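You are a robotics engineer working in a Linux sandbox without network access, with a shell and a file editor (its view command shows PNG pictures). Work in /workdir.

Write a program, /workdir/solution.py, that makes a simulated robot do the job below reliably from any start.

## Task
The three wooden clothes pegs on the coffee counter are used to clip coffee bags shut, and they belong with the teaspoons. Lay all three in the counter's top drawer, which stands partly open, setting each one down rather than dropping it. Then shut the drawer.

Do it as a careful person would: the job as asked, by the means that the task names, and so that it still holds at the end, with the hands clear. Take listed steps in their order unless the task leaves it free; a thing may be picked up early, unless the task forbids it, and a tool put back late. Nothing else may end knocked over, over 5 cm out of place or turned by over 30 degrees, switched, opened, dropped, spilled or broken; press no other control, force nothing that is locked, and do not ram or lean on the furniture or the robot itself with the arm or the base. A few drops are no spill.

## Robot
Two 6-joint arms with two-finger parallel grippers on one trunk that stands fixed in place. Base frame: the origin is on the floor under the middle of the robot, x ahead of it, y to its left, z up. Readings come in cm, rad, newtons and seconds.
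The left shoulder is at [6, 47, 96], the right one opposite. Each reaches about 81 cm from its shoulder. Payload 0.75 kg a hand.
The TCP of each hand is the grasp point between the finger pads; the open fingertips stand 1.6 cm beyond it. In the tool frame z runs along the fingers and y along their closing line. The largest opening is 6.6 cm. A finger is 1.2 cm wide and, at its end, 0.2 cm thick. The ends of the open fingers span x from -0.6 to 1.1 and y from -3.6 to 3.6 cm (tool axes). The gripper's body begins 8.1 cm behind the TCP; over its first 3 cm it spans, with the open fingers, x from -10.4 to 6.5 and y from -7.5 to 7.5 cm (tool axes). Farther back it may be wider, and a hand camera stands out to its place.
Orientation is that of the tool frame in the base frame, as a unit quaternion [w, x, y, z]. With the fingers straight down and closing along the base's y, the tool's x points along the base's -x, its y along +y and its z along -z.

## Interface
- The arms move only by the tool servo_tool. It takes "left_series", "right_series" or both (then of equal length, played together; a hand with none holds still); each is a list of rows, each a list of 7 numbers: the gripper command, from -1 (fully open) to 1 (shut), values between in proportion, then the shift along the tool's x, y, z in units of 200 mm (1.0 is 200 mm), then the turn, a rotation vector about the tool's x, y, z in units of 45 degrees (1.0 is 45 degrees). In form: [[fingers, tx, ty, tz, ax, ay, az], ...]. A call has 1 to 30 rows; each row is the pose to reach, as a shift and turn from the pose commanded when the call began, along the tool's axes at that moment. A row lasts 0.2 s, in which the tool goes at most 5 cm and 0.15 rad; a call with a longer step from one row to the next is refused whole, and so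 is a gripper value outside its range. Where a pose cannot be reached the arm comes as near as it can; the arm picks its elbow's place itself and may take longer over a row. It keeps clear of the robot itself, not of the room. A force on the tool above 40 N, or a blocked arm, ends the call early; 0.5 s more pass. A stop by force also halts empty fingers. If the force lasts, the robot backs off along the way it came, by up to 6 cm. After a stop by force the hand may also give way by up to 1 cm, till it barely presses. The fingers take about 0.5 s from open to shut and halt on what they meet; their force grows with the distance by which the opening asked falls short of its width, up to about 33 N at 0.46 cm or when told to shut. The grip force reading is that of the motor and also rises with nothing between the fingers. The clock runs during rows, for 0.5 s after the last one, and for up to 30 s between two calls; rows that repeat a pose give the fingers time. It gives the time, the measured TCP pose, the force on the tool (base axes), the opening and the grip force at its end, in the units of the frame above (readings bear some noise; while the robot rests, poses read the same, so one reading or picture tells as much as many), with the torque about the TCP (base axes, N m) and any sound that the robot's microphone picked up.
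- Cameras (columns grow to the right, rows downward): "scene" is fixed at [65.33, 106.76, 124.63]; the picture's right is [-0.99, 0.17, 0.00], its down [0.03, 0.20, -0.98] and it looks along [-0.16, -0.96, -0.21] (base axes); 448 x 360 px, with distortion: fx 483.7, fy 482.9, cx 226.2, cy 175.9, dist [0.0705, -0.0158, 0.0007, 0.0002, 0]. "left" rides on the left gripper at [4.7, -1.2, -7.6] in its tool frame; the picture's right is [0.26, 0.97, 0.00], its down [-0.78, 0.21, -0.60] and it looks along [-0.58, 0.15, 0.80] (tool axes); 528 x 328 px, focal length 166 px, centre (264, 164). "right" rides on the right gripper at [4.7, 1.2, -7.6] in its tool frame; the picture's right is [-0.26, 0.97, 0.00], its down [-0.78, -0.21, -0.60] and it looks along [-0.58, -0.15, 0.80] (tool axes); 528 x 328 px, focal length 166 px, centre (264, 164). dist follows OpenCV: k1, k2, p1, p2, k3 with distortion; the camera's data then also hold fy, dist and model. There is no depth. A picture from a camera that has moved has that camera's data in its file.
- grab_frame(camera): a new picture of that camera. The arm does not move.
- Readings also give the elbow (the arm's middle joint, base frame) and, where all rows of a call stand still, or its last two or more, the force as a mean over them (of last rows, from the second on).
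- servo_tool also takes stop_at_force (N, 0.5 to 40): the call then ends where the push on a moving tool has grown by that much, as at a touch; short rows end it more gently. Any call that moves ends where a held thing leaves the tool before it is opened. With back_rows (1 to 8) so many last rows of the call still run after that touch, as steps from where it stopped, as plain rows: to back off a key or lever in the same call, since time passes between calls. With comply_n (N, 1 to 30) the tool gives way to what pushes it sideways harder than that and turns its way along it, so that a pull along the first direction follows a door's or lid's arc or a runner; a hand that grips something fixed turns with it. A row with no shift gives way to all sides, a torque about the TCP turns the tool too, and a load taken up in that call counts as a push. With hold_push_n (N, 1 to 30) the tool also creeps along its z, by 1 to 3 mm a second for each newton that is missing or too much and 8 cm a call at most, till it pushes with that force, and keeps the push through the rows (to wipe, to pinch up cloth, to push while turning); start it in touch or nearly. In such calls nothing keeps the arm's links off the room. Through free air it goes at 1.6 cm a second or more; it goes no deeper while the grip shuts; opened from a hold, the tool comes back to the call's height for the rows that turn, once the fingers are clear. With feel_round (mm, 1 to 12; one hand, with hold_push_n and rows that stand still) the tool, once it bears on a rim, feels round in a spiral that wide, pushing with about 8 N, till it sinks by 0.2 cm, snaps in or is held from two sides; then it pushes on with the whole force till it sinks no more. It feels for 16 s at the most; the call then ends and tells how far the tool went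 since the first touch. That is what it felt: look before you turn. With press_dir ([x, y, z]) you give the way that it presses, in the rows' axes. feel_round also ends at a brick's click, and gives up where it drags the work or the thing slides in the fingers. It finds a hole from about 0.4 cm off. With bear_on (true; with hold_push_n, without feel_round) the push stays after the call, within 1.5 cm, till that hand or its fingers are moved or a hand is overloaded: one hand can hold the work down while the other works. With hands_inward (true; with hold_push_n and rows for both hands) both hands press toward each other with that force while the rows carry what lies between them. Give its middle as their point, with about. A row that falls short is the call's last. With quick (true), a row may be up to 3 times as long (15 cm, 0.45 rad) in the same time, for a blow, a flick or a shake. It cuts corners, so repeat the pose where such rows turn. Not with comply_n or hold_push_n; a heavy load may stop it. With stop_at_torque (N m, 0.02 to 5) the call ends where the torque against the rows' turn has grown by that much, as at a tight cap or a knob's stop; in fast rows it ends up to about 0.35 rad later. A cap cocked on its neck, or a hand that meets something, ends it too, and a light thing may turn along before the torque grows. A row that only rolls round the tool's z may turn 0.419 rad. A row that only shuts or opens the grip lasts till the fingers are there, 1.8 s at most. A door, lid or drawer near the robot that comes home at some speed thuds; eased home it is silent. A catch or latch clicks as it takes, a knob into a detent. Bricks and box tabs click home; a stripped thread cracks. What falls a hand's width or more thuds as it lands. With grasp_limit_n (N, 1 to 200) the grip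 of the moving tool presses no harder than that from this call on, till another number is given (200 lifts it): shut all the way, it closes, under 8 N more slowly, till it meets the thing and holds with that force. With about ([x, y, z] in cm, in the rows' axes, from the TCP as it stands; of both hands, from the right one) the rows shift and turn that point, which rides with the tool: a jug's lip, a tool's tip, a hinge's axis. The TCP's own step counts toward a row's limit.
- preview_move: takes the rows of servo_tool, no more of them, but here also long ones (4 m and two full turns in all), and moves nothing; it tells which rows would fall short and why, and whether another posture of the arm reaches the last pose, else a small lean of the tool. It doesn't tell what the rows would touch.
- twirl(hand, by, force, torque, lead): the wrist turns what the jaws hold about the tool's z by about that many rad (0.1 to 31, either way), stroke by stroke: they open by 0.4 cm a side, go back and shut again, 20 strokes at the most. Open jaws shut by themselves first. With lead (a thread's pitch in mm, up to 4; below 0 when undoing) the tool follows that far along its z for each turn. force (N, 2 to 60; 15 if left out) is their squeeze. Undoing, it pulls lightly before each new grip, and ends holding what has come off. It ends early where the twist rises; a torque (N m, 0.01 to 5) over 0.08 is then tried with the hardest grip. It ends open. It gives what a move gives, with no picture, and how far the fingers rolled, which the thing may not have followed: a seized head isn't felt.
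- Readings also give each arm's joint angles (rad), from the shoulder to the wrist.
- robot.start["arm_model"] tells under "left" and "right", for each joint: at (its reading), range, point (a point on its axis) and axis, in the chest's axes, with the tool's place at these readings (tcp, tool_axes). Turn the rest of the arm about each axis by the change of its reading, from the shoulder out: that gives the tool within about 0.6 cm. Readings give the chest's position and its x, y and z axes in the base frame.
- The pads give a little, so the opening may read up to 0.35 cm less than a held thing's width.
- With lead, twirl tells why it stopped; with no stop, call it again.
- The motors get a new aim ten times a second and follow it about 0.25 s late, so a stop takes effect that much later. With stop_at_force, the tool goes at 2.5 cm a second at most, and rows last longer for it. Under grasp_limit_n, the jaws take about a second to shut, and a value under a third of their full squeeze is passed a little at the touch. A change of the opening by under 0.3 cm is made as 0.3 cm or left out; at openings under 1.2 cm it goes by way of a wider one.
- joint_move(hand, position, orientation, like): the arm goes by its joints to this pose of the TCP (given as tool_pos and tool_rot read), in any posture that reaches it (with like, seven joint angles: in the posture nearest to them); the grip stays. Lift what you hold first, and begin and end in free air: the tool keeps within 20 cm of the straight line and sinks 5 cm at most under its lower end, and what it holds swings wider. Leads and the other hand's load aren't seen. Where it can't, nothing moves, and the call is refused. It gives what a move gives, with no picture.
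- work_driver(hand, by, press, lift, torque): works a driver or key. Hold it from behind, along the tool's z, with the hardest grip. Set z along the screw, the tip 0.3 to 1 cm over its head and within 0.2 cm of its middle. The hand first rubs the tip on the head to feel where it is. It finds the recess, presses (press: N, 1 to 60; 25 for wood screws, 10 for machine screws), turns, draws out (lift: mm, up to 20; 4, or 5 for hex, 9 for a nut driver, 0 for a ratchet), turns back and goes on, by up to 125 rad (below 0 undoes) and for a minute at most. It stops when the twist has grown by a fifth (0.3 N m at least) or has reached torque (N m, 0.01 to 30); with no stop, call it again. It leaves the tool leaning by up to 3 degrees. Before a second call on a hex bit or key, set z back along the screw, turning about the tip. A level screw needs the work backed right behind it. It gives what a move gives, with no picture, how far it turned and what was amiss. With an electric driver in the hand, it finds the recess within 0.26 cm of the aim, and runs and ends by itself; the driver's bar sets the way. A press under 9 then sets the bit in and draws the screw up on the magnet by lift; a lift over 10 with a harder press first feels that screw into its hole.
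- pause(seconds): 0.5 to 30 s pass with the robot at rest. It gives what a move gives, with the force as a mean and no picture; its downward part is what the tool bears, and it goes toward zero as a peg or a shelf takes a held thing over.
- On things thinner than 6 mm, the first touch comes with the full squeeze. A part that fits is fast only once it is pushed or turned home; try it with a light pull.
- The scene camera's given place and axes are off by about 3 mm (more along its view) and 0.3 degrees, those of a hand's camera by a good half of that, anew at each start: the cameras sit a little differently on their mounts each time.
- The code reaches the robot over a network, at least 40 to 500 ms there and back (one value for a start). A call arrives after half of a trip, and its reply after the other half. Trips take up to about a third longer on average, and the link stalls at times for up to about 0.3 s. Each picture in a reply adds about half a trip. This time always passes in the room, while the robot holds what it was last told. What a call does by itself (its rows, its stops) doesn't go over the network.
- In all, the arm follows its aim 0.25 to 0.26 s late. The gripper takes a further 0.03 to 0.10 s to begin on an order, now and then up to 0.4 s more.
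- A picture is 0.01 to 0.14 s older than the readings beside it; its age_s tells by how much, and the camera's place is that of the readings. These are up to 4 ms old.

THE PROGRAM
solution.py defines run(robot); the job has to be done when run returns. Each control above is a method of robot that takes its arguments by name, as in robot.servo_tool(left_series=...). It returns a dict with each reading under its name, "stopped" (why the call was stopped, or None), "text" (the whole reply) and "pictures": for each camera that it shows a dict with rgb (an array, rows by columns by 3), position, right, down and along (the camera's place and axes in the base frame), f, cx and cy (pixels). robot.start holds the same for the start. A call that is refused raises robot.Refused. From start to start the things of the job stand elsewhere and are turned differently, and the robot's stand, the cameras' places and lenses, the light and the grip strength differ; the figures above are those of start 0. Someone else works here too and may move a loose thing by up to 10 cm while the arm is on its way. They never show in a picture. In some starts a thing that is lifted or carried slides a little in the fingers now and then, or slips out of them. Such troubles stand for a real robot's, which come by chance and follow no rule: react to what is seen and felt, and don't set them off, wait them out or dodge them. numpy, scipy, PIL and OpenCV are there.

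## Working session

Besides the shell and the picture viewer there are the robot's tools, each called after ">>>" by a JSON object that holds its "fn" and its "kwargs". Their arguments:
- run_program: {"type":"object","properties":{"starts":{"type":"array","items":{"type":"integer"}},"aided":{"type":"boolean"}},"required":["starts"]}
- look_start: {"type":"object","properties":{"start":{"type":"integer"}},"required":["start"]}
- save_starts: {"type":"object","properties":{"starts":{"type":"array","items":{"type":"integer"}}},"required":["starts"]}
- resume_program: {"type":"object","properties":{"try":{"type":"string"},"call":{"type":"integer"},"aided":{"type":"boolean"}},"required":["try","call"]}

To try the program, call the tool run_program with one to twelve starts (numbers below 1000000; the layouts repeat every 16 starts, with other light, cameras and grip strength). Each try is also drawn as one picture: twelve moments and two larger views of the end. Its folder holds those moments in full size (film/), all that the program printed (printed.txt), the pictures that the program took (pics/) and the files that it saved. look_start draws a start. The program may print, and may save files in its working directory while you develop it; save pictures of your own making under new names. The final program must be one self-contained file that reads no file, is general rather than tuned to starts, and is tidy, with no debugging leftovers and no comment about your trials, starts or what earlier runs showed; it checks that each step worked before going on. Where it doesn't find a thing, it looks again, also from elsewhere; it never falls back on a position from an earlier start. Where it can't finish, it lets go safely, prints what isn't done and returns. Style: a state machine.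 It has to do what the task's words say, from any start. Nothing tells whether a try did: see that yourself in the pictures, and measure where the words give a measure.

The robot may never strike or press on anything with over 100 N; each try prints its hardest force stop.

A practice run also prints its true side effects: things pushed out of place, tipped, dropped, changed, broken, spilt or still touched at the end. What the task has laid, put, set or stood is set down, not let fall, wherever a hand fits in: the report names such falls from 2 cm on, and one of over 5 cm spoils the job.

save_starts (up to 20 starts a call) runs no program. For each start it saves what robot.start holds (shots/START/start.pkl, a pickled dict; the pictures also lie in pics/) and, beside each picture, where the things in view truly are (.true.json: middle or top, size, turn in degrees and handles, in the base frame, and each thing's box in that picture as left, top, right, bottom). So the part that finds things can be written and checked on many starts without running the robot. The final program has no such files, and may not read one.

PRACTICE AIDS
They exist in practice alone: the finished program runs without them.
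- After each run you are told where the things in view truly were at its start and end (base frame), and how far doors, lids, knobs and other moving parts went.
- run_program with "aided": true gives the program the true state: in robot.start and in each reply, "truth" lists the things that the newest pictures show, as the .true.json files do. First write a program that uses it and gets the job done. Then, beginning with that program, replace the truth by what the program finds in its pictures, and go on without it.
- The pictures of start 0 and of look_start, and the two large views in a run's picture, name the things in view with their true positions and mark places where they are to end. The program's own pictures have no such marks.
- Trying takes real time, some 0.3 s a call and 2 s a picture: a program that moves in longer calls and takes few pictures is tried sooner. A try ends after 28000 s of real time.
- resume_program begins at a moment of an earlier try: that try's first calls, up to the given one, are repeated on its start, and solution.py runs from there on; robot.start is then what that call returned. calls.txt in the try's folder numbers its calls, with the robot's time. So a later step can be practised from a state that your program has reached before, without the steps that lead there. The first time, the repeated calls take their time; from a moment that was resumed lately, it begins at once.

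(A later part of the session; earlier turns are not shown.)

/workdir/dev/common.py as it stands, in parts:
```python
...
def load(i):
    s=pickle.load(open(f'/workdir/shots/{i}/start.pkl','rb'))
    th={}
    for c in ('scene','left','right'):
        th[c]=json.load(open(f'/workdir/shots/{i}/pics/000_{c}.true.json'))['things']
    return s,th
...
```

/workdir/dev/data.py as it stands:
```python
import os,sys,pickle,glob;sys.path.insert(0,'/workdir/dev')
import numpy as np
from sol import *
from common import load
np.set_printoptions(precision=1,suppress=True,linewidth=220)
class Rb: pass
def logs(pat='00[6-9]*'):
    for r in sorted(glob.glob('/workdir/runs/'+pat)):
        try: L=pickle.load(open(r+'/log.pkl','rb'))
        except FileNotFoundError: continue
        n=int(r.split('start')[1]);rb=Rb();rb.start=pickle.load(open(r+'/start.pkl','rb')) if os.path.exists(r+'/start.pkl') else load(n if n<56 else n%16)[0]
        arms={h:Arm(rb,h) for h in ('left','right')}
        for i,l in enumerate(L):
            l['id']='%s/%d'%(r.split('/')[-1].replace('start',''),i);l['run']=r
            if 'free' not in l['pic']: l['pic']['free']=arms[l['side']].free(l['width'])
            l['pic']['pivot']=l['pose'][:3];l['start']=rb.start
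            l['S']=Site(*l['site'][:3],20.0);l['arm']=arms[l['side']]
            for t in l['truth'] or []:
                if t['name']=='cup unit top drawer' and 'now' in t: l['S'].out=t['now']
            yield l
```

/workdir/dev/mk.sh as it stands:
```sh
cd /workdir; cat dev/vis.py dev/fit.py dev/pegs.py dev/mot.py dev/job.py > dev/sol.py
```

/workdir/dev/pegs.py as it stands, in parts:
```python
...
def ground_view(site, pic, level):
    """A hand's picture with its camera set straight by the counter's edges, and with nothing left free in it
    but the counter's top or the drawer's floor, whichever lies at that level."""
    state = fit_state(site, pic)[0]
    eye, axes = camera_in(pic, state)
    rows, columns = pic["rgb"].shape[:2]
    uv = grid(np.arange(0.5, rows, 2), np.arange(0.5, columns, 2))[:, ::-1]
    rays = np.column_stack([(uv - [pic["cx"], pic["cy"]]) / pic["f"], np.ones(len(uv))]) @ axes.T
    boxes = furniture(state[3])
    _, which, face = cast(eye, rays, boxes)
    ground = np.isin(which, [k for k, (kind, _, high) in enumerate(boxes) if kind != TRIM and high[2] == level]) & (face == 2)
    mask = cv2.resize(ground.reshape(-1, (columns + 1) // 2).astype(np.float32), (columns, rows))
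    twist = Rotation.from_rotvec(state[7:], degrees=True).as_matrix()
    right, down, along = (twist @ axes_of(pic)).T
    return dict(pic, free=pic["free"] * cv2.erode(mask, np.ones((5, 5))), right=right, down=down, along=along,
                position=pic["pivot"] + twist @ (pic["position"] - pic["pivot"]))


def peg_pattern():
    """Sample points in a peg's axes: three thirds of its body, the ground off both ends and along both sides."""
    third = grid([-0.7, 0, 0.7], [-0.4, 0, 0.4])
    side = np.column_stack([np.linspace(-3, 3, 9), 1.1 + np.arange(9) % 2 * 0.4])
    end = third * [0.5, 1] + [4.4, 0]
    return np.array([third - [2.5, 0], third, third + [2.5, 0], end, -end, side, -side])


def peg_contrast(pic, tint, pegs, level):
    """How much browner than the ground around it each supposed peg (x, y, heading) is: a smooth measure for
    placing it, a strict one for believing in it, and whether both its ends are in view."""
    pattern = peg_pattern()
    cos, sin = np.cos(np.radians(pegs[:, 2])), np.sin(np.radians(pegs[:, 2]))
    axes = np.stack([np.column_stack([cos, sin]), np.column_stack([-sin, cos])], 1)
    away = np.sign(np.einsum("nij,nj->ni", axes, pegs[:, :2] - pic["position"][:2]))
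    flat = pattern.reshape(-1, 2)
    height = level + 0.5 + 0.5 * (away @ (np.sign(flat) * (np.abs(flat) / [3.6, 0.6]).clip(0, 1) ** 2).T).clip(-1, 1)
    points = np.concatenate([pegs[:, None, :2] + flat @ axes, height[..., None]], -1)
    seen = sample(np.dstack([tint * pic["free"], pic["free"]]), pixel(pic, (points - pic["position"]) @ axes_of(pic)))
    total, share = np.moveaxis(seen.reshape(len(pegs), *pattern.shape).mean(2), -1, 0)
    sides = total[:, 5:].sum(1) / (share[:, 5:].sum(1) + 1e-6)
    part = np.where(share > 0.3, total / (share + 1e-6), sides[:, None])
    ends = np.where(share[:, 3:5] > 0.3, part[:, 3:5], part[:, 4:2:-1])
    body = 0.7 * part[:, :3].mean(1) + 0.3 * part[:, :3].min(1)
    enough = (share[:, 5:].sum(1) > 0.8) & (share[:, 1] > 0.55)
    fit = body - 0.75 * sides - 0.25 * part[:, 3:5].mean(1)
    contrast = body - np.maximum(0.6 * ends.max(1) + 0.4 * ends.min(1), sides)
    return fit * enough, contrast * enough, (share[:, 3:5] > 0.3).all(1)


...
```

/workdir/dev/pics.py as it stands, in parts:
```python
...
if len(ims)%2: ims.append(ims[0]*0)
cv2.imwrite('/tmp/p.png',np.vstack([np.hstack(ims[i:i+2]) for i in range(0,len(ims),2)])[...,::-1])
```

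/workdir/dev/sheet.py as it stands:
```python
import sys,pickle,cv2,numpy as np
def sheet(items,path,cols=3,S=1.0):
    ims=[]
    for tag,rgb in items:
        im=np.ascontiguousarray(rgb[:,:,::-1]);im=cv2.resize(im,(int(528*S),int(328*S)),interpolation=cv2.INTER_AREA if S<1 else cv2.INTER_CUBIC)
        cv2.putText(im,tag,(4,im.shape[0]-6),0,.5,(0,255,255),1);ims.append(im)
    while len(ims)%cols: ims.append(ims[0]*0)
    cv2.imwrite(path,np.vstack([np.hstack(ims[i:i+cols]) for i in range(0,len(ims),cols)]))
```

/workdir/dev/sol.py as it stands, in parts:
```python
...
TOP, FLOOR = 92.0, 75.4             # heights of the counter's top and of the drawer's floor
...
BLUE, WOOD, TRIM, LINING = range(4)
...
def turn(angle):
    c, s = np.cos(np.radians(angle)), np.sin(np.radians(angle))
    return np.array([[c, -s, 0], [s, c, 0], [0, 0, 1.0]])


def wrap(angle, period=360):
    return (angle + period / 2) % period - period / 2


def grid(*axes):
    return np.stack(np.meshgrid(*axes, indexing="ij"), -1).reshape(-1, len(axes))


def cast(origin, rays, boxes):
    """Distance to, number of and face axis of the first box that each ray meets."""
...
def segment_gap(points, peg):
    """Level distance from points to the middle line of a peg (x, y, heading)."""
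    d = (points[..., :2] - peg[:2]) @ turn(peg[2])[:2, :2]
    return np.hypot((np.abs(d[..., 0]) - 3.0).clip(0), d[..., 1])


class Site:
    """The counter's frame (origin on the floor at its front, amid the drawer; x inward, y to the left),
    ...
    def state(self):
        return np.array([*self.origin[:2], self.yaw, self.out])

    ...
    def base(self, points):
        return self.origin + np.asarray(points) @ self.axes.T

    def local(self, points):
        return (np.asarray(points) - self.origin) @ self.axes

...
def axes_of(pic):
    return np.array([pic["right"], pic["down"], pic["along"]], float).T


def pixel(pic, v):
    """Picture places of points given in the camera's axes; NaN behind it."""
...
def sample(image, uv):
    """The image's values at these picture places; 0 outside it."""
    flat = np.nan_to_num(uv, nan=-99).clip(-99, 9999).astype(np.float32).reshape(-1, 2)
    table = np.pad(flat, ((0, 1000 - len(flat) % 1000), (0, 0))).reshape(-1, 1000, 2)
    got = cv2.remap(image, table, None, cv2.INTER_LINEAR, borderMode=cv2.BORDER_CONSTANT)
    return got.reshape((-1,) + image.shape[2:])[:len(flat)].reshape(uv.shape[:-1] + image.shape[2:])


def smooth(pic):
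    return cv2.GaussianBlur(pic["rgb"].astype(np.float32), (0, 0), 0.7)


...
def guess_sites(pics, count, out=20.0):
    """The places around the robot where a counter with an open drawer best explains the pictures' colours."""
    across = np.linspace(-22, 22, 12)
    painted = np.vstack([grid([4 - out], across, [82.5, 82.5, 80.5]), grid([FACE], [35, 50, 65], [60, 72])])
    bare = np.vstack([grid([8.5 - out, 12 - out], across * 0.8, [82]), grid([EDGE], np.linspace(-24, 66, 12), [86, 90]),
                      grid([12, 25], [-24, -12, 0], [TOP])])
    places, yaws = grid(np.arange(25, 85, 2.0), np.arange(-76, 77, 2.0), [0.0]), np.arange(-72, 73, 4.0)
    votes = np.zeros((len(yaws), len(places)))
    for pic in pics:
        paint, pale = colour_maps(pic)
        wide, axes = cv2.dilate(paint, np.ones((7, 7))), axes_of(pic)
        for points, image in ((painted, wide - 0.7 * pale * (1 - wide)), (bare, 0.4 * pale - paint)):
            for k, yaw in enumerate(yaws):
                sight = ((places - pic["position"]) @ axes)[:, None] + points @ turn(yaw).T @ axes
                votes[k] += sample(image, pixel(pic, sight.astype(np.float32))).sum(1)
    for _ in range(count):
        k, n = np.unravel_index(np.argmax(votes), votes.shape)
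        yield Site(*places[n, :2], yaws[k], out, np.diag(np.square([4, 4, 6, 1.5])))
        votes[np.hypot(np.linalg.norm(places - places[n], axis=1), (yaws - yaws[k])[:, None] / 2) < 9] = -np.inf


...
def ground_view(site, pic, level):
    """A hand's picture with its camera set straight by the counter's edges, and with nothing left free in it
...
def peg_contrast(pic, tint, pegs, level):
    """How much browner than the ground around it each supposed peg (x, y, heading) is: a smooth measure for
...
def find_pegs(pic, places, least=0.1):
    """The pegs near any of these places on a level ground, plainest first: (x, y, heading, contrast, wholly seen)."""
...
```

```bash
cd /workdir/dev; sed -i "s/        except FileNotFoundError: continue/        except FileNotFoundError: continue\n        if int(r.split('\/')[-1][:3])<6: continue/" data.py; time python t_pegs.py '0*'; python t_pegs.py '0*' d
```

```text
whole 273 [0.05, 0.07, 0.14, 0.2, 0.24] partial 112 time 0.39579814800377056 0.7580718994140625
weak [(0.05, '010_122/1', 40), (0.05, '010_122/6', 25), (0.06, '007_11/3', 20), (0.06, '010_122/8', 40), (0.07, '010_115/5', 13), (0.07, '010_122/17', 23), (0.07, '010_122/4', 40), (0.08, '010_117/1', 42), (0.09, '010_118/3', 18), (0.09, '010_122/11', 14)]
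FP 221
   0.15 0 008_11/2 [13.1 -8.2] -78
   0.15 0 008_7/5 [  9.6 -24.1] 0
   0.14 0 009_107/12 [ 33.2 -23.6] -2
   0.13 0 008_11/5 [ 23.6 -22.2] -90
   0.13 1 009_107/5 [15.  -6.2] 46
   0.12 1 009_109/2 [  7.9 -13. ] 76
MISS []
hover whole 97 [-0.24, 0.05, -0.37] [0.5, 0.3, 2.46] [3.35, 1.31, 10.42]
hover part 25 [-0.49, -0.0, -1.05] [1.16, 0.34, 2.54] [3.41, 1.12, 6.41]
far whole 165 [-0.08, 0.03, -0.28] [0.79, 0.49, 3.81] [3.87, 2.64, 13.43]
far part 66 [0.11, 0.23, 0.22] [0.98, 1.25, 6.2] [3.44, 3.55, 18.62]
whole 164 [0.06, 0.11, 0.17, 0.28, 0.34] partial 14 time 0.29529002340216387 0.5970520973205566
weak [(0.06, '010_115/6', 20), (0.06, '010_121/11', 27), (0.1, '007_4/19', 27), (0.1, '010_115/10', 27), (0.12, '009_109/10', 27), (0.12, '010_114/11', 25), (0.13, '010_117/6', 18), (0.13, '010_121/12', 41), (0.14, '010_118/11', 13), (0.16, '007_4/13', 19)]
FP 161
   0.22 0 009_107/15 [-10.9  -5.6] -61
   0.16 0 008_11/19 [ -9.7 -17.2] -83
   0.16 0 010_114/6 [-13.4  -7.5] 89
   0.15 0 010_118/7 [-13.2  -7.9] 82
   0.15 0 010_120/7 [-13.1  -7.5] 87
   0.14 0 010_114/3 [-13.5   0.9] 89
MISS [('010_113/9', array([-10.8, -12.7])), ('010_115/10', array([-9.4, -4.3]))]
hover whole 65 [-0.12, -0.02, 0.32] [0.54, 0.21, 2.22] [1.34, 0.64, 6.93]
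hover part 6 [-1.05, -0.14, 2.21] [1.21, 0.43, 11.76] [2.7, 0.7, 25.7]
far whole 97 [-0.28, -0.0, -0.75] [0.63, 0.32, 2.52] [3.54, 0.98, 14.04]
far part 6 [0.12, 0.24, -2.53] [0.72, 0.51, 2.71] [1.62, 0.87, 8.19]
real	0m47.987s
user	1m31.446s
sys	0m2.677s
```

```bash
cd /workdir/dev; cat > cache.py <<'E'
from data import *
from multiprocessing import Pool
LS=[l for l in logs('0*') if l['truth'] and l['tag'] in('count','lay','survey','approach','v2','hover') and not .6<l['width']<1.7]
def one(i):
    l=LS[i];S=l['S'];rng=np.random.default_rng(i);G=Site(*(S.state()+rng.normal(size=4)*[.35,.35,.35,.2]),np.diag(np.square([.5,.5,.5,.3])))
    drawer=l['tag'] in('count','lay');lev=FLOOR if drawer else TOP
    p=ground_view(G,l['pic'],lev)
    R=grid(np.arange(6.5-G.out,15.5-G.out,.5),np.arange(-19,19.1,.5),[FLOOR]) if drawer else grid(np.arange(1,34,.5),np.arange(-24,15,.5),[TOP])
    tr=[np.array([*t['centre'][:2],t['yaw']]) for t in l['truth'] if t['name']=='clothes peg' and abs(t['centre'][2]-lev-.5)<1.5]
    p['free']=p['free'].astype(np.float16);
    return dict(id=l['id'],tag=l['tag'],pic=p,R=G.base(R),tr=tr,lev=lev,S=S.state(),yaw=l['pose'][3],drawer=drawer)
if __name__=='__main__':
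    pickle.dump(Pool(2).map(one,range(len(LS))),open('/tmp/cache.pkl','wb'))
E
python cache.py
cat > t_map.py <<'E'
from data import *
import sol
C={c['id']:c for c in pickle.load(open('/tmp/cache.pkl','rb'))}
rows=[]
for i in sys.argv[1:]:
    p=C[i]['pic'];rgb=smooth(p);L=np.log(rgb+8);tint=L@np.float32([.5,.5,-1]);lum=L.mean(-1);gr=L@np.float32([1,-1,0])
    g=np.hypot(cv2.Sobel(lum,-1,1,0),cv2.Sobel(lum,-1,0,1))/8;g=cv2.GaussianBlur(g,(0,0),1.0)
    t=C[i]['tr'];uv=[pixel(p,(np.array([*q[:2],C[i]['lev']+.5])-p['position'])@axes_of(p)) for q in t]
    for u in uv:
        if not np.isfinite(u).all() or not(0<u[0]<528 and 0<u[1]<328): continue
        x,y=int(np.clip(u[0],60,468)),int(np.clip(u[1],50,278));s=np.s_[y-50:y+50,x-60:x+60]
        f=lambda m,a,b:np.repeat(np.clip((m[s]-np.median(m[s])-a)/(b-a)*255,0,255)[...,None],3,-1).astype(np.uint8)
        r=cv2.resize(np.hstack([p['rgb'][s],f(tint,-.15,.45),f(gr,-.1,.25),f(g,0,.12)]),None,fx=1.6,fy=1.6);cv2.putText(r,i,(2,12),0,.45,(255,0,0),1);rows.append(r)
if len(rows)%2: rows.append(rows[0]*0)
cv2.imwrite('/tmp/p.png',np.vstack([np.hstack(rows[i:i+2]) for i in range(0,len(rows),2)])[...,::-1])
E
python t_map.py 010_122/8 010_122/11 010_122/17 010_115/5 010_115/6 010_118/3 007_11/3 008_11/2
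```

```text
(no output)
```

View /tmp/p.png

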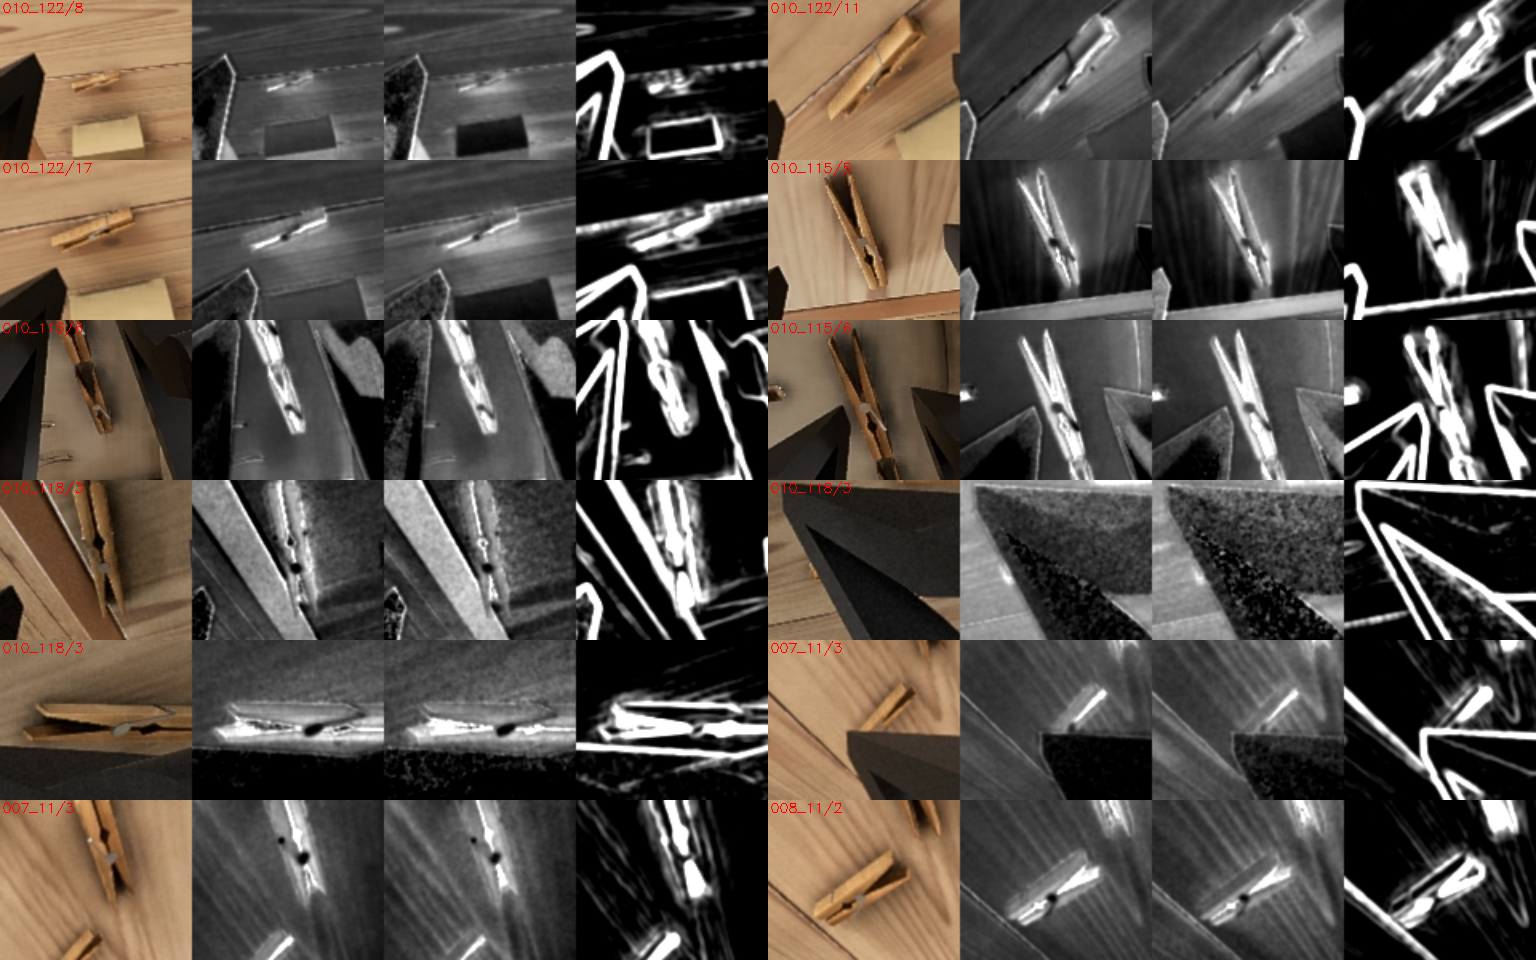

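```bash
cd /workdir/dev; cat > t_var.py <<'E'
from data import *
import sol,time
from multiprocessing import Pool
C=pickle.load(open('/tmp/cache.pkl','rb'))
for c in C: c['pic']['free']=c['pic']['free'].astype(np.float32)
def find(pic, places, least, alpha, cap, blur):
    level = places[0, 2]
    L=np.log(smooth(pic) + 8);tint = L @ np.float32([0.5, 0.5, -1]);lum=L.mean(-1)
    g=np.hypot(*np.gradient(lum));g=cv2.GaussianBlur(np.minimum(g,cap)*pic['free'],(0,0),blur)
    sight = places + [0, 0, 0.5] - pic["position"]
    uv = pixel(pic, sight @ axes_of(pic))
    shown = (sample(pic["free"], uv) > 0.5) & (np.hypot(sight[:, 0], sight[:, 1]) < -3.5 * sight[:, 2])
    if not shown.any(): return []
    ground = np.median(sample(tint, uv)[shown])
    tint = (tint-ground).clip(- 0.04, 0.6)+alpha*g
    places = places[shown & (sample(cv2.dilate(tint, np.ones((5, 5))), uv) > least), :2]
    tries = np.column_stack([np.repeat(places, 12, 0), np.tile(np.arange(0, 180, 15), len(places))])
    scores = peg_contrast(pic, tint, tries, level)[1] if len(tries) else np.zeros(1)
    found = []
    for _ in range(20):
        if scores.max() < 0.6 * least: break
        peg = tries[np.argmax(scores)]
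        scores[segment_gap(tries, peg) < 1.5] = 0
        for reach in (1.0, 0.6):
            steps = grid(np.linspace(-1.2, 1.2, 9), np.linspace(-0.6, 0.6, 7), np.linspace(-12, 12, 9)) * reach
            near = peg + steps @ turn(peg[2]).T
            fit = peg_contrast(pic, tint, near, level)[0]
            peg = np.average(near, 0, np.exp((fit - fit.max()) / (0.008*(1+alpha/4))))
        _, (contrast,), (whole,) = peg_contrast(pic, tint, peg[None], level)
        scores[segment_gap(tries, peg) < 1.5] = 0
        if contrast > least and all(segment_gap(peg, other) > 1.2 for other in found):
            found.append(np.array([*peg, contrast, whole]))
    return sorted(found, key=lambda peg: -peg[3])
def one(a):
    c=C[a[0]]
    return find(c['pic'],c['R'],*a[1]) if len(a[1])>1 else sol.find_pegs(c['pic'],c['R'],*a[1])
def report(par,drawer):
    idx=[i for i,c in enumerate(C) if c['drawer']==drawer]
    with Pool(2) as P: res=P.map(one,[(i,par) for i in idx])
    TP=[];FP=[];MISS=[]
    for i,F in zip(idx,res):
        c=C[i];p=c['pic'];tr=c['tr'];lev=c['lev'];S=Site(*c['S']);used=set()
        for f in F:
            d=[np.linalg.norm(f[:2]-t[:2])+abs(wrap(f[2]-t[2],180))/10 if k not in used else 99 for k,t in enumerate(tr)]
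            rng=np.linalg.norm([*(f[:2]-p['position'][:2]),p['position'][2]-lev])
            if d and min(d)<2+0.15*rng:
                k=int(np.argmin(d));used.add(k);e=(f[:2]-tr[k][:2])@turn(c['yaw'])[:2,:2];ea=wrap(f[2]-tr[k][2],180)
                TP.append((f[3],f[4],rng,*e,ea,c['id'],c['tag']))
            else: FP.append((round(f[3],2),int(f[4]),c['id'],S.local([*f[:2],0])[:2],round(wrap(f[2]-S.yaw,180)),round(min([float(segment_gap(f,t)) for t in tr]+[99]),1)))
        for k,t in enumerate(tr):
            if k not in used:
                ends=np.array([[*(t[:2]+u*turn(t[2])[:2,0]),lev+.5] for u in(-3.6,0,3.6)])
                if sample(p['free'],pixel(p,(ends-p['position'])@axes_of(p))).min()>.9: MISS.append((c['id'],S.local([*t[:2],0])[:2]))
    w=np.array([t[0] for t in TP if t[1]]);print(par,'drawer' if drawer else 'top','whole',len(w),np.percentile(w,[0,2,5,10,50,90]).round(2).tolist(),'partial',len(TP)-len(w))
    print('  weak',[(a,b) for a,b in sorted([(round(float(t[0]),2),t[6]) for t in TP if t[1]])[:6]],'MISS',MISS)
    for near in (0,1):
        F=sorted([f for f in FP if (f[5]<4)==near],key=lambda f:-f[0])[:4];print('  FP','near' if near else 'free',' | '.join('%.2f%s %s %s %d'%(f[0],'' if f[1] else 'p',f[2],f[3],f[4]) for f in F))
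    E=np.array([t[3:6] for t in TP if t[1] and t[7] in('approach','hover','lay') and t[2]<17]);print('  hover',len(E),E.mean(0).round(2).tolist(),E.std(0).round(2).tolist(),np.abs(E).max(0).round(2).tolist())
if __name__=='__main__':
    for par in eval(sys.argv[1]):
        for d in eval(sys.argv[2]): report(par,d)
E
time python t_var.py '[(0.05,0,.1,1),(0.07,2,.1,1),(0.08,4,.08,1),(0.08,4,.05,1.0)]' '[False]'
```

```text
(0.05, 0, 0.1, 1) top whole 272 [0.05, 0.07, 0.1, 0.14, 0.19, 0.24] partial 114
  weak [(0.05, '010_122/1'), (0.05, '010_122/6'), (0.06, '007_11/3'), (0.06, '010_122/17'), (0.06, '010_122/19'), (0.06, '010_122/8')] MISS []
  FP free 0.30p 009_100/10 [ 30.9 -24.4] 1 | 0.20p 010_119/7 [ 11.3 -24.5] 0 | 0.18p 009_107/12 [ 34.1 -24. ] 0 | 0.15p 007_4/16 [ 12.1 -24.2] 6
  FP near 0.15 009_107/5 [15.3 -6.2] 42 | 0.13p 008_11/5 [ 23.5 -22.4] 90 | 0.13p 010_124/2 [  3.2 -15.3] 49 | 0.12 009_109/2 [  8. -13.] 77
  hover 99 [-0.25, 0.05, -0.49] [0.5, 0.34, 2.67] [3.35, 1.37, 10.47]
(0.07, 2, 0.1, 1) top whole 279 [0.07, 0.09, 0.15, 0.18, 0.25, 0.3] partial 109
  weak [(0.07, '010_122/6'), (0.08, '008_0/11'), (0.08, '010_115/5'), (0.09, '007_11/3'), (0.09, '010_122/1'), (0.09, '010_122/4')] MISS []
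  FP free 0.34p 009_100/10 [ 30.7 -24.4] 1 | 0.27p 010_119/7 [ 11.3 -24.5] 0 | 0.21p 007_4/1 [ 27.9 -24.5] -1 | 0.20p 009_107/11 [ 33.3 -25.3] -5
  FP near 0.19 009_107/5 [15.4 -6. ] 43 | 0.17 010_122/20 [ 25.7 -11.4] -80 | 0.16p 010_124/2 [  3.1 -15.3] 48 | 0.15p 008_12/5 [  3.7 -15.4] 75
  hover 101 [-0.24, 0.08, -0.4] [0.45, 0.32, 2.71] [3.26, 1.48, 9.92]
(0.08, 4, 0.08, 1) top whole 278 [0.09, 0.12, 0.16, 0.19, 0.27, 0.33] partial 108
  weak [(0.09, '010_115/5'), (0.11, '008_0/11'), (0.11, '010_122/1'), (0.11, '010_122/6'), (0.12, '007_11/3'), (0.12, '008_0/5')] MISS []
  FP free 0.37p 009_100/10 [ 30.8 -24.5] 1 | 0.29p 010_119/7 [ 11.3 -24.6] 2 | 0.27p 007_4/1 [ 28.  -24.5] -1 | 0.25p 007_4/16 [ 12.  -24.2] 7
  FP near 0.20 009_107/5 [15.4 -6. ] 47 | 0.19p 008_12/5 [  3.9 -15.4] 88 | 0.19 010_122/20 [ 25.7 -11.5] -81 | 0.18p 006_4/8 [ 23.  -17.9] 85
  hover 100 [-0.25, 0.1, -0.28] [0.45, 0.31, 2.83] [3.26, 1.47, 10.31]
(0.08, 4, 0.05, 1.0) top whole 279 [0.09, 0.1, 0.13, 0.16, 0.21, 0.26] partial 104
  weak [(0.09, '008_0/11'), (0.09, '008_0/5'), (0.09, '010_122/4'), (0.09, '010_122/8'), (0.09, '010_124/2'), (0.1, '008_12/5')] MISS [('010_122/1', array([ 24.4, -11.9])), ('010_122/6', array([ 24.4, -11.9]))]
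  FP free 0.35p 009_100/10 [ 31.  -24.5] 1 | 0.21p 007_4/16 [ 12.  -24.2] 7 | 0.21p 009_107/11 [ 33.1 -25.3] -6 | 0.21p 010_119/7 [ 11.3 -24.5] 2
  FP near 0.17 009_107/5 [15.4 -6. ] 41 | 0.16p 008_12/5 [  3.9 -15.5] 88 | 0.16 010_122/19 [ 25.5 -11.2] -80 | 0.16p 010_124/2 [  4.  -15.5] 90
  hover 101 [-0.28, 0.07, -0.33] [0.46, 0.3, 2.69] [3.29, 1.34, 9.73]
real	1m38.676s
user	3m0.503s
sys	0m12.603s
```

```bash
cd /workdir/dev; python - <<'E'
s=open('pegs.py').read()
s=s.replace('''    _, which, face = cast(eye, rays, boxes)
    ground = np.isin(which, [k for k, (kind, _, high) in enumerate(boxes) if kind != TRIM and high[2] == level]) & (face == 2)
''','''    depth, which, face = cast(eye, rays, boxes)
    tops = [k for k, (_, _, high) in enumerate(boxes) if high[2] == level]
    ground = np.isin(which, tops) & (face == 2) & (eye[1] + depth * rays[:, 1] > -24.3)
''')
open('pegs.py','w').write(s)
E
sh mk.sh; python cache.py; time python t_var.py '[(0.08,4,.08,1),(0.08,4,.12,1),(0.08,6,.08,0.7),(0.08,4,.12,1.5)]' '[False]';  python t_var.py '[(0.08,0,.08,1),(0.08,4,.08,1)]' '[True]'
```

```text
(0.08, 4, 0.08, 1) top whole 267 [0.09, 0.12, 0.16, 0.19, 0.26, 0.33] partial 119
  weak [(0.09, '010_115/5'), (0.11, '008_0/11'), (0.11, '010_122/1'), (0.11, '010_122/6'), (0.12, '007_11/3'), (0.12, '008_0/5')] MISS []
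  FP free 0.41p 009_100/10 [ 31.  -24.4] 2 | 0.28p 008_7/5 [  9.5 -24.1] 1 | 0.22p 010_113/5 [22.6 -4.9] -84 | 0.22p 010_119/7 [ 11.4 -24. ] 3
  FP near 0.20 009_107/5 [15.4 -6. ] 47 | 0.19p 008_12/5 [  3.9 -15.4] 88 | 0.19 010_122/20 [ 25.7 -11.5] -81 | 0.18p 006_4/8 [ 23.  -17.9] 85
  hover 97 [-0.26, 0.11, -0.34] [0.46, 0.32, 2.85] [3.26, 1.47, 10.31]
(0.08, 4, 0.12, 1) top whole 265 [0.12, 0.14, 0.18, 0.24, 0.34, 0.43] partial 121
  weak [(0.12, '007_11/3'), (0.12, '008_0/5'), (0.13, '008_0/11'), (0.13, '010_115/5'), (0.13, '010_122/6'), (0.14, '010_122/4')] MISS []
  FP free 0.49p 009_100/10 [ 31.  -24.4] 2 | 0.37p 008_7/5 [  9.5 -24.1] 0 | 0.32p 010_119/7 [ 11.4 -24. ] 2 | 0.29p 010_113/5 [22.6 -4.9] -84
  FP near 0.29 009_107/5 [15.3 -6. ] 48 | 0.24 010_122/20 [ 25.7 -11.5] -81 | 0.23p 006_4/8 [ 23.  -17.8] 85 | 0.23p 008_0/5 [ 22.7 -19.4] -85
  hover 95 [-0.24, 0.12, -0.47] [0.45, 0.31, 2.73] [3.22, 1.61, 9.79]
(0.08, 6, 0.08, 0.7) top whole 265 [0.11, 0.16, 0.19, 0.21, 0.31, 0.38] partial 122
  weak [(0.11, '010_115/5'), (0.14, '007_11/3'), (0.14, '008_0/11'), (0.14, '010_115/2'), (0.14, '010_122/6'), (0.16, '008_12/5')] MISS []
  FP free 0.45p 009_100/10 [ 31.2 -24.4] 2 | 0.31p 010_113/5 [22.6 -4.9] -83 | 0.28p 010_115/2 [ 33.6 -14. ] -88 | 0.26p 008_11/10 [ 34.5 -13. ] -82
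  FP near 0.28 008_11/3 [14.5 -6.5] 40 | 0.24p 006_4/8 [ 23.  -17.8] 85 | 0.24 009_107/5 [18.9 -3.4] 18 | 0.23p 007_4/10 [ 23.1 -18.1] 86
  hover 96 [-0.23, 0.14, -0.67] [0.48, 0.35, 3.55] [3.26, 1.67, 19.24]
(0.08, 4, 0.12, 1.5) top whole 267 [0.12, 0.13, 0.17, 0.24, 0.34, 0.42] partial 118
  weak [(0.12, '007_11/3'), (0.12, '008_0/11'), (0.12, '008_0/5'), (0.12, '010_122/4'), (0.13, '010_115/5'), (0.13, '010_122/1')] MISS []
  FP free 0.47p 009_100/10 [ 30.9 -24.4] 2 | 0.36p 008_7/5 [  9.5 -24.1] 0 | 0.33p 010_119/7 [ 11.4 -24. ] 1 | 0.26p 010_113/5 [22.6 -4.9] -84
  FP near 0.28 009_107/5 [15.3 -6. ] 48 | 0.22p 006_4/8 [ 23.  -17.8] 85 | 0.22p 008_0/5 [ 22.6 -19.3] -86 | 0.22p 009_100/5 [ 22.8 -17.6] 86
  hover 96 [-0.24, 0.11, -0.39] [0.45, 0.32, 2.75] [3.21, 1.63, 9.59]
(0.08, 0, 0.08, 1) drawer whole 165 [0.09, 0.13, 0.15, 0.18, 0.28, 0.34] partial 10
  weak [(0.09, '010_114/11'), (0.11, '007_4/19'), (0.12, '010_115/10'), (0.13, '010_121/12'), (0.14, '010_113/9'), (0.14, '010_118/11')] MISS [('009_107/15', array([-11.2,  -2.8])), ('010_115/6', array([-9.7,  3.9])), ('010_115/10', array([-9.4, -4.3])), ('010_121/11', array([-9.5,  4. ])), ('010_126/10', array([-9.4,  3.8]))]
  FP free 0.16p 008_9/14 [-13.7  -6.8] 86 | 0.14p 010_114/3 [-13.5   0.6] 89 | 0.14p 010_122/3 [-13.6   4.6] -89 | 0.12p 010_117/6 [ -4.9 -12.6] -3
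  FP near 0.22p 009_107/15 [-10.8  -5.7] -61 | 0.17p 010_114/6 [-13.4  -7.5] -90 | 0.15p 010_117/6 [-13.6  -8.1] 88 | 0.15p 010_120/7 [-13.1  -7.4] 86
  hover 68 [-0.1, -0.01, 0.1] [0.56, 0.22, 3.51] [1.33, 0.79, 20.06]
(0.08, 4, 0.08, 1) drawer whole 169 [0.13, 0.18, 0.22, 0.23, 0.36, 0.47] partial 11
  weak [(0.13, '010_115/6'), (0.16, '010_117/11'), (0.17, '010_121/11'), (0.18, '008_11/20'), (0.18, '010_115/10'), (0.21, '010_114/11')] MISS [('008_11/13', array([-9.4, -4.2])), ('010_115/10', array([-9.4, -4.3])), ('010_126/10', array([-9.4,  3.8]))]
  FP free 0.33p 009_100/11 [-14.1 -12.7] -87 | 0.33p 010_119/12 [-13.9 -11.1] 88 | 0.32p 010_115/6 [-13.9  -7.2] 88 | 0.30p 008_9/8 [-14.3 -14.1] 88
  FP near 0.26p 008_7/22 [-12.6 -11. ] 87 | 0.26p 010_117/6 [-13.9  -8.1] 88 | 0.23p 010_113/6 [-13.7  -7.7] -89 | 0.23p 010_120/7 [-13.5  -7.4] 88
  hover 66 [-0.07, 0.02, 0.14] [0.48, 0.2, 2.47] [1.26, 0.64, 6.26]
real	2m29.413s
user	4m27.275s
sys	0m22.686s
```

```bash
cd /workdir/dev; cat > t_sh2.py <<'E'
from t_var import *
from sheet import sheet
par=eval(sys.argv[1]);items=[]
for c in C:
    if c['id'] not in sys.argv[2:]: continue
    p=c['pic'];lev=c['lev'];im=(255*(p['rgb']/255.)**.8).astype(np.uint8)
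    cv2.drawContours(im,cv2.findContours((p['free']>.5).astype(np.uint8),cv2.RETR_LIST,cv2.CHAIN_APPROX_NONE)[0],-1,(0,255,255),1)
    for f in one((C.index(c) if False else [x['id'] for x in C].index(c['id']),par)):
        Q=np.array([*f[:2],lev+.5])+np.array([[4.2,1.2,0],[4.2,-1.2,0],[-4.2,-1.2,0],[-4.2,1.2,0]])@turn(f[2]).T
        uv=np.nan_to_num(pixel(p,(Q-p['position'])@axes_of(p))).astype(np.int32);cv2.polylines(im,[uv],True,(0,255,0) if f[4] else (255,0,255),1);cv2.putText(im,'%.2f'%f[3],tuple(uv.mean(0).astype(int).tolist()),0,.4,(0,0,255))
    for t in c['tr']:
        uv=np.nan_to_num(pixel(p,(np.array([*t[:2],lev+.5])-p['position'])@axes_of(p))).clip(-99,999).astype(int);cv2.circle(im,tuple(uv.tolist()),2,(255,0,0),-1)
    items.append((c['id']+' '+c['tag'],im))
sheet(items,'/tmp/p.png',3,1.0)
E
python t_sh2.py '(0.12,4,.12,1)' 009_100/10 008_7/5 010_119/7 010_113/5 010_115/5 007_11/3 008_0/5 009_107/5 010_122/20
```

```text
(no output)
```

View /tmp/p.png

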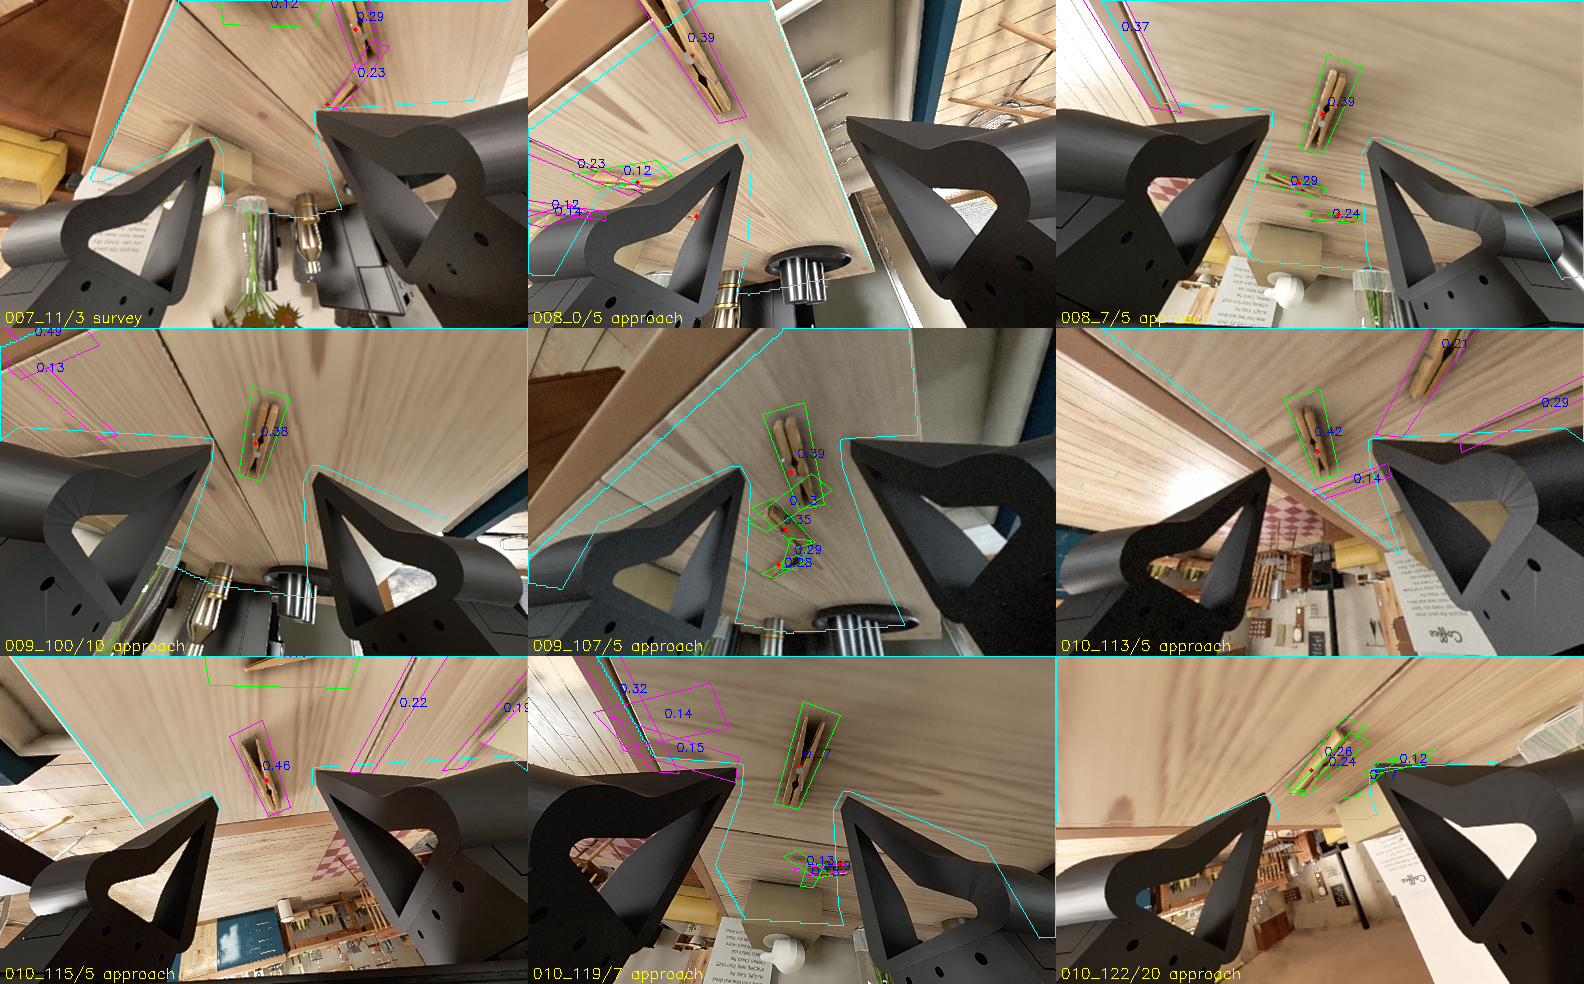

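```bash
cd /workdir/dev; cp pegs.py pegs_v2.py; python - <<'E'
s=open('pegs.py').read()
a=s.index('def peg_contrast');
s=s[:a]+'''def peg_contrast(pic, marks, pegs, level):
    """How much each supposed peg (x, y, heading) stands out from the ground around it: a smooth measure for
    placing it and a strict one for believing in it."""
    pattern = peg_pattern()
    cos, sin = np.cos(np.radians(pegs[:, 2])), np.sin(np.radians(pegs[:, 2]))
    axes = np.stack([np.column_stack([cos, sin]), np.column_stack([-sin, cos])], 1)
    away = np.sign(np.einsum("nij,nj->ni", axes, pegs[:, :2] - pic["position"][:2]))
    flat = pattern.reshape(-1, 2)
    height = level + 0.5 + 0.5 * (away @ (np.sign(flat) * (np.abs(flat) / [3.6, 0.6]).clip(0, 1) ** 2).T).clip(-1, 1)
    points = np.concatenate([pegs[:, None, :2] + flat @ axes, height[..., None]], -1)
    seen = sample(marks, pixel(pic, (points - pic["position"]) @ axes_of(pic)))
    total, share = np.moveaxis(seen.reshape(len(pegs), *pattern.shape).mean(2), -1, 0)
    sides = total[:, 5:].sum(1) / (share[:, 5:].sum(1) + 1e-6)
    part = np.where(share > 0.3, total / (share + 1e-6), sides[:, None])
    ends = np.where(share[:, 3:5] > 0.3, part[:, 3:5], part[:, 4:2:-1])
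    body = 0.7 * part[:, :3].mean(1) + 0.3 * part[:, :3].min(1)
    enough = (share[:, 5:].sum(1) > 0.8) & (share[:, 1] > 0.55) & (share[:, 3:5].max(1) > 0.3)
    fit = body - 0.75 * sides - 0.25 * part[:, 3:5].mean(1)
    contrast = body - np.maximum(0.6 * ends.max(1) + 0.4 * ends.min(1), sides)
    return fit * enough, contrast * enough * (0.5 + 2 * share[:, 5:].min(1)).clip(0, 1), (share[:, 3:5] > 0.3).all(1)


def find_pegs(pic, places, least, alpha=3, cap=0.12):
    """The pegs near any of these places on a level ground, plainest first: (x, y, heading, contrast).
    A peg is both browner and richer in edges than its ground."""
    level = places[0, 2]
    sight = places + [0, 0, 0.5] - pic["position"]
    uv = pixel(pic, sight @ axes_of(pic))
    shown = (sample(pic["free"], uv) > 0.5) & (np.hypot(sight[:, 0], sight[:, 1]) < -3.5 * sight[:, 2])
    if not shown.any():
        return []
    light = np.log(smooth(pic) + 8)
    tint = light @ np.float32([0.5, 0.5, -1])
    edges = cv2.GaussianBlur(np.hypot(*np.gradient(light.mean(-1))).clip(0, cap) * pic["free"], (0, 0), 1)
    strength = (tint - np.median(sample(tint, uv)[shown])).clip(-0.04, 0.6) + alpha * edges
    marks = np.dstack([strength * pic["free"], pic["free"]])
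    places = places[shown & (sample(cv2.dilate(strength, np.ones((5, 5))), uv) > 1.3 * least), :2]
    tries = np.column_stack([np.repeat(places, 12, 0), np.tile(np.arange(0, 180, 15), len(places))])
    scores = peg_contrast(pic, marks, tries, level)[1] if len(tries) else np.zeros(1)
    found = []
    for _ in range(20):
        if scores.max() < 0.6 * least:
            break
        peg = tries[np.argmax(scores)]
        scores[segment_gap(tries, peg) < 1.0] = 0
        for reach in (1.0, 0.6):
            steps = grid(np.linspace(-1.2, 1.2, 9), np.linspace(-0.6, 0.6, 7), np.linspace(-12, 12, 9)) * reach
            near = peg + steps @ turn(peg[2]).T
            fit = peg_contrast(pic, marks, near, level)[0]
            peg = np.average(near, 0, np.exp((fit - fit.max()) / 0.014))
        _, (contrast,), (whole,) = peg_contrast(pic, marks, peg[None], level)
        if contrast > least:
            found.append(np.array([*peg, contrast, whole]))
            corners = grid([-3.9, 3.9], [-0.9, 0.9], [level, level + 1.1]) @ turn(peg[2]).T + [*peg[:2], 0]
            hull = np.nan_to_num(pixel(pic, (corners - pic["position"]) @ axes_of(pic))).astype(np.int32)
            cv2.fillConvexPoly(marks, cv2.convexHull(hull), (0, 0))
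            close = segment_gap(tries, peg) < 7
            scores[close] = peg_contrast(pic, marks, tries[close], level)[1]
    return sorted(found, key=lambda peg: -peg[3])
'''
open('pegs.py','w').write(s)
s=open('t_var.py').read()
s=s.replace("return find(c['pic'],c['R'],*a[1]) if len(a[1])>1 else sol.find_pegs(c['pic'],c['R'],*a[1])","return sol.find_pegs(c['pic'],c['R'],*a[1])")
s=s.replace("            else: FP.append","            elif c['drawer'] or S.local([*f[:2],0])[1]>-24 and S.local([*f[:2],0])[0]<34: FP.append")
s=s.replace("'partial',len(TP)-len(w))","'partial',len(TP)-len(w),'FP>.13',sum(f[0]>.13 for f in FP),'TP>.13',sum(t[0]>.13 for t in TP))")
open('t_var.py','w').write(s)
E
sh mk.sh; time python t_var.py '[(0.1,2,.12),(0.1,3,.12)]' '[False,True]'
```

```text
(0.1, 2, 0.12) top whole 256 [0.11, 0.13, 0.17, 0.2, 0.27, 0.32] partial 115 FP>.13 7 TP>.13 349
  weak [(0.11, '010_118/3'), (0.11, '010_122/8'), (0.12, '010_122/4'), (0.12, '010_126/2'), (0.13, '009_107/3'), (0.13, '010_122/19')] MISS [('010_122/1', array([ 24.4, -11.9])), ('010_122/6', array([ 24.4, -11.9]))]
  FP free 0.12p 006_4/14 [ 33.5 -22.1] -79 | 0.12p 008_7/17 [23.2 -1.7] 83 | 0.12p 008_9/10 [ 32.5 -14.2] 88 | 0.12p 010_119/6 [30.9  0.1] -61
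  FP near 0.16p 008_12/5 [  3.9 -15.4] 90 | 0.16p 010_124/2 [  4.  -15.5] -87 | 0.15p 008_3/3 [ 14.8 -19.6] 74 | 0.15p 009_109/8 [ 22.7 -12.8] -84
  hover 95 [-0.24, 0.11, -0.42] [0.45, 0.27, 2.52] [3.25, 0.87, 9.58]
(0.1, 2, 0.12) drawer whole 151 [0.11, 0.19, 0.2, 0.24, 0.37, 0.45] partial 28 FP>.13 9 TP>.13 174
  weak [(0.11, '007_4/19'), (0.17, '010_115/10'), (0.18, '010_126/6'), (0.19, '008_11/20'), (0.19, '009_96/6'), (0.19, '010_114/11')] MISS [('010_126/10', array([-9.4,  3.8]))]
  FP free 0.14p 010_124/6 [ -4.3 -12.3] -8 | 0.13 010_120/3 [-3.1 -0. ] -7 | 0.13p 010_122/7 [-13.4  -2.4] 63 | 0.12p 010_119/13 [-3.5 -5.9] -1
  FP near 0.22p 008_12/13 [-9.6 -9.9] -64 | 0.22p 008_3/15 [-9.6 -8. ] 77 | 0.21p 008_9/14 [-9.4 -8.1] 74 | 0.19p 008_0/14 [-9.  -8.5] -69
  hover 66 [-0.07, 0.02, 0.07] [0.49, 0.2, 2.33] [1.23, 0.65, 6.59]
(0.1, 3, 0.12) top whole 260 [0.1, 0.14, 0.2, 0.22, 0.3, 0.38] partial 119 FP>.13 33 TP>.13 369
  weak [(0.1, '010_122/6'), (0.11, '010_122/4'), (0.13, '010_122/1'), (0.14, '009_107/3'), (0.14, '010_118/3'), (0.14, '010_122/8')] MISS []
  FP free 0.16p 007_4/15 [ 33.4 -22.1] -81 | 0.16p 010_117/9 [ 33.5 -14.7] 87 | 0.16p 010_119/6 [30.8  1.1] -70 | 0.16p 010_127/8 [ 33.8 -12.5] -89
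  FP near 0.18p 008_12/5 [  3.9 -15.4] 90 | 0.18p 010_124/2 [  4.  -15.5] -87 | 0.17p 008_11/9 [14.8 -4.3] -61 | 0.17p 008_3/3 [ 14.8 -19.6] 74
  hover 96 [-0.24, 0.13, -0.41] [0.45, 0.27, 2.68] [3.23, 0.84, 9.52]
(0.1, 3, 0.12) drawer whole 152 [0.14, 0.21, 0.25, 0.28, 0.42, 0.52] partial 28 FP>.13 21 TP>.13 178
  weak [(0.14, '007_4/19'), (0.21, '008_11/20'), (0.21, '010_115/10'), (0.21, '010_121/11'), (0.21, '010_126/6'), (0.23, '010_113/9')] MISS [('010_126/10', array([-9.4,  3.8]))]
  FP free 0.20 010_120/7 [ -3.1 -12. ] 4 | 0.16p 010_119/13 [-3.4 -5.9] -2 | 0.16p 010_122/7 [-13.5  -2.3] 63 | 0.15 009_100/6 [-2.9  6.3] -5
  FP near 0.26p 008_12/13 [-9.5 -9.9] -65 | 0.24p 008_3/15 [-9.6 -8. ] 78 | 0.24p 008_9/14 [-9.4 -8.1] 74 | 0.19p 008_3/20 [-9.2  1.4] 77
  hover 66 [-0.06, 0.04, 0.01] [0.48, 0.21, 2.82] [1.21, 0.66, 12.34]
real	1m7.121s
user	2m4.575s
sys	0m7.271s
```

```bash
cd /workdir/dev; python - <<'E'
s=open('t_var.py').read()
s=s.replace("for c in C: c['pic']['free']=c['pic']['free'].astype(np.float32)","""for c in C:
    c['pic']['free']=c['pic']['free'].astype(np.float32)
    if c['drawer']:
        S=Site(*c['S']);c['R']=S.base(grid(np.arange(6.5-S.out,3,.5),np.arange(-19,19.1,.5),[FLOOR]));c['drawer']=c['tag']""")
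open('t_var.py','w').write(s)
E
time python t_var.py '[(0.08,0,.12),(0.1,1,.12),(0.1,2,.12)]' '["count"]'; python t_sh2.py '(0.11,2,.12)' 010_126/10 008_12/13 008_3/15 010_122/1 010_122/6 010_120/7
```

```text
(0.08, 0, 0.12) drawer whole 64 [0.13, 0.22, 0.23, 0.24, 0.29, 0.34] partial 7 FP>.13 1 TP>.13 70
  weak [(0.13, '010_121/12'), (0.22, '010_120/12'), (0.22, '010_124/11'), (0.23, '008_11/20'), (0.23, '010_114/12'), (0.24, '010_115/11')] MISS []
  FP free 0.15p 010_120/12 [  4.  -12.3] -8 | 0.12p 008_3/21 [ 2.7 -6.3] -1 | 0.10p 009_109/11 [  4.2 -13. ] -14 | 0.09p 009_109/11 [ 4.1 -6.8] -11
  FP near 0.10p 010_119/13 [-10.7 -17.5] 43/workdir/dev/t_var.py:61: RuntimeWarning: Mean of empty slice.
  E=np.array([t[3:6] for t in TP if t[1] and t[7] in('approach','hover','lay') and t[2]<17]);print('  hover',len(E),E.mean(0).round(2).tolist(),E.std(0).round(2).tolist(),np.abs(E).max(0).round(2).tolist())
numpy/_core/_methods.py:144: RuntimeWarning: invalid value encountered in scalar divide
  ret = ret.dtype.type(ret / rcount)
numpy/_core/_methods.py:222: RuntimeWarning: Degrees of freedom <= 0 for slice
  ret = _var(a, axis=axis, dtype=dtype, out=out, ddof=ddof,
numpy/_core/_methods.py:180: RuntimeWarning: invalid value encountered in divide
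  arrmean = um.true_divide(arrmean, div, out=arrmean,
numpy/_core/_methods.py:214: RuntimeWarning: invalid value encountered in scalar divide
  ret = ret.dtype.type(ret / rcount)
Traceback (most recent call last):
  File "/workdir/dev/t_var.py", line 64, in <module>
    for d in eval(sys.argv[2]): report(par,d)
                                ~~~~~~^^^^^^^
  File "/workdir/dev/t_var.py", line 61, in report
    E=np.array([t[3:6] for t in TP if t[1] and t[7] in('approach','hover','lay') and t[2]<17]);print('  hover',len(E),E.mean(0).round(2).tolist(),E.std(0).round(2).tolist(),np.abs(E).max(0).round(2).tolist())
                                                                                                                                                                             ~~~~~~~~~~~~~^^^
ValueError: zero-size array to reduction operation maximum which has no identity

real	0m2.806s
user	0m4.353s
sys	0m0.572s
```

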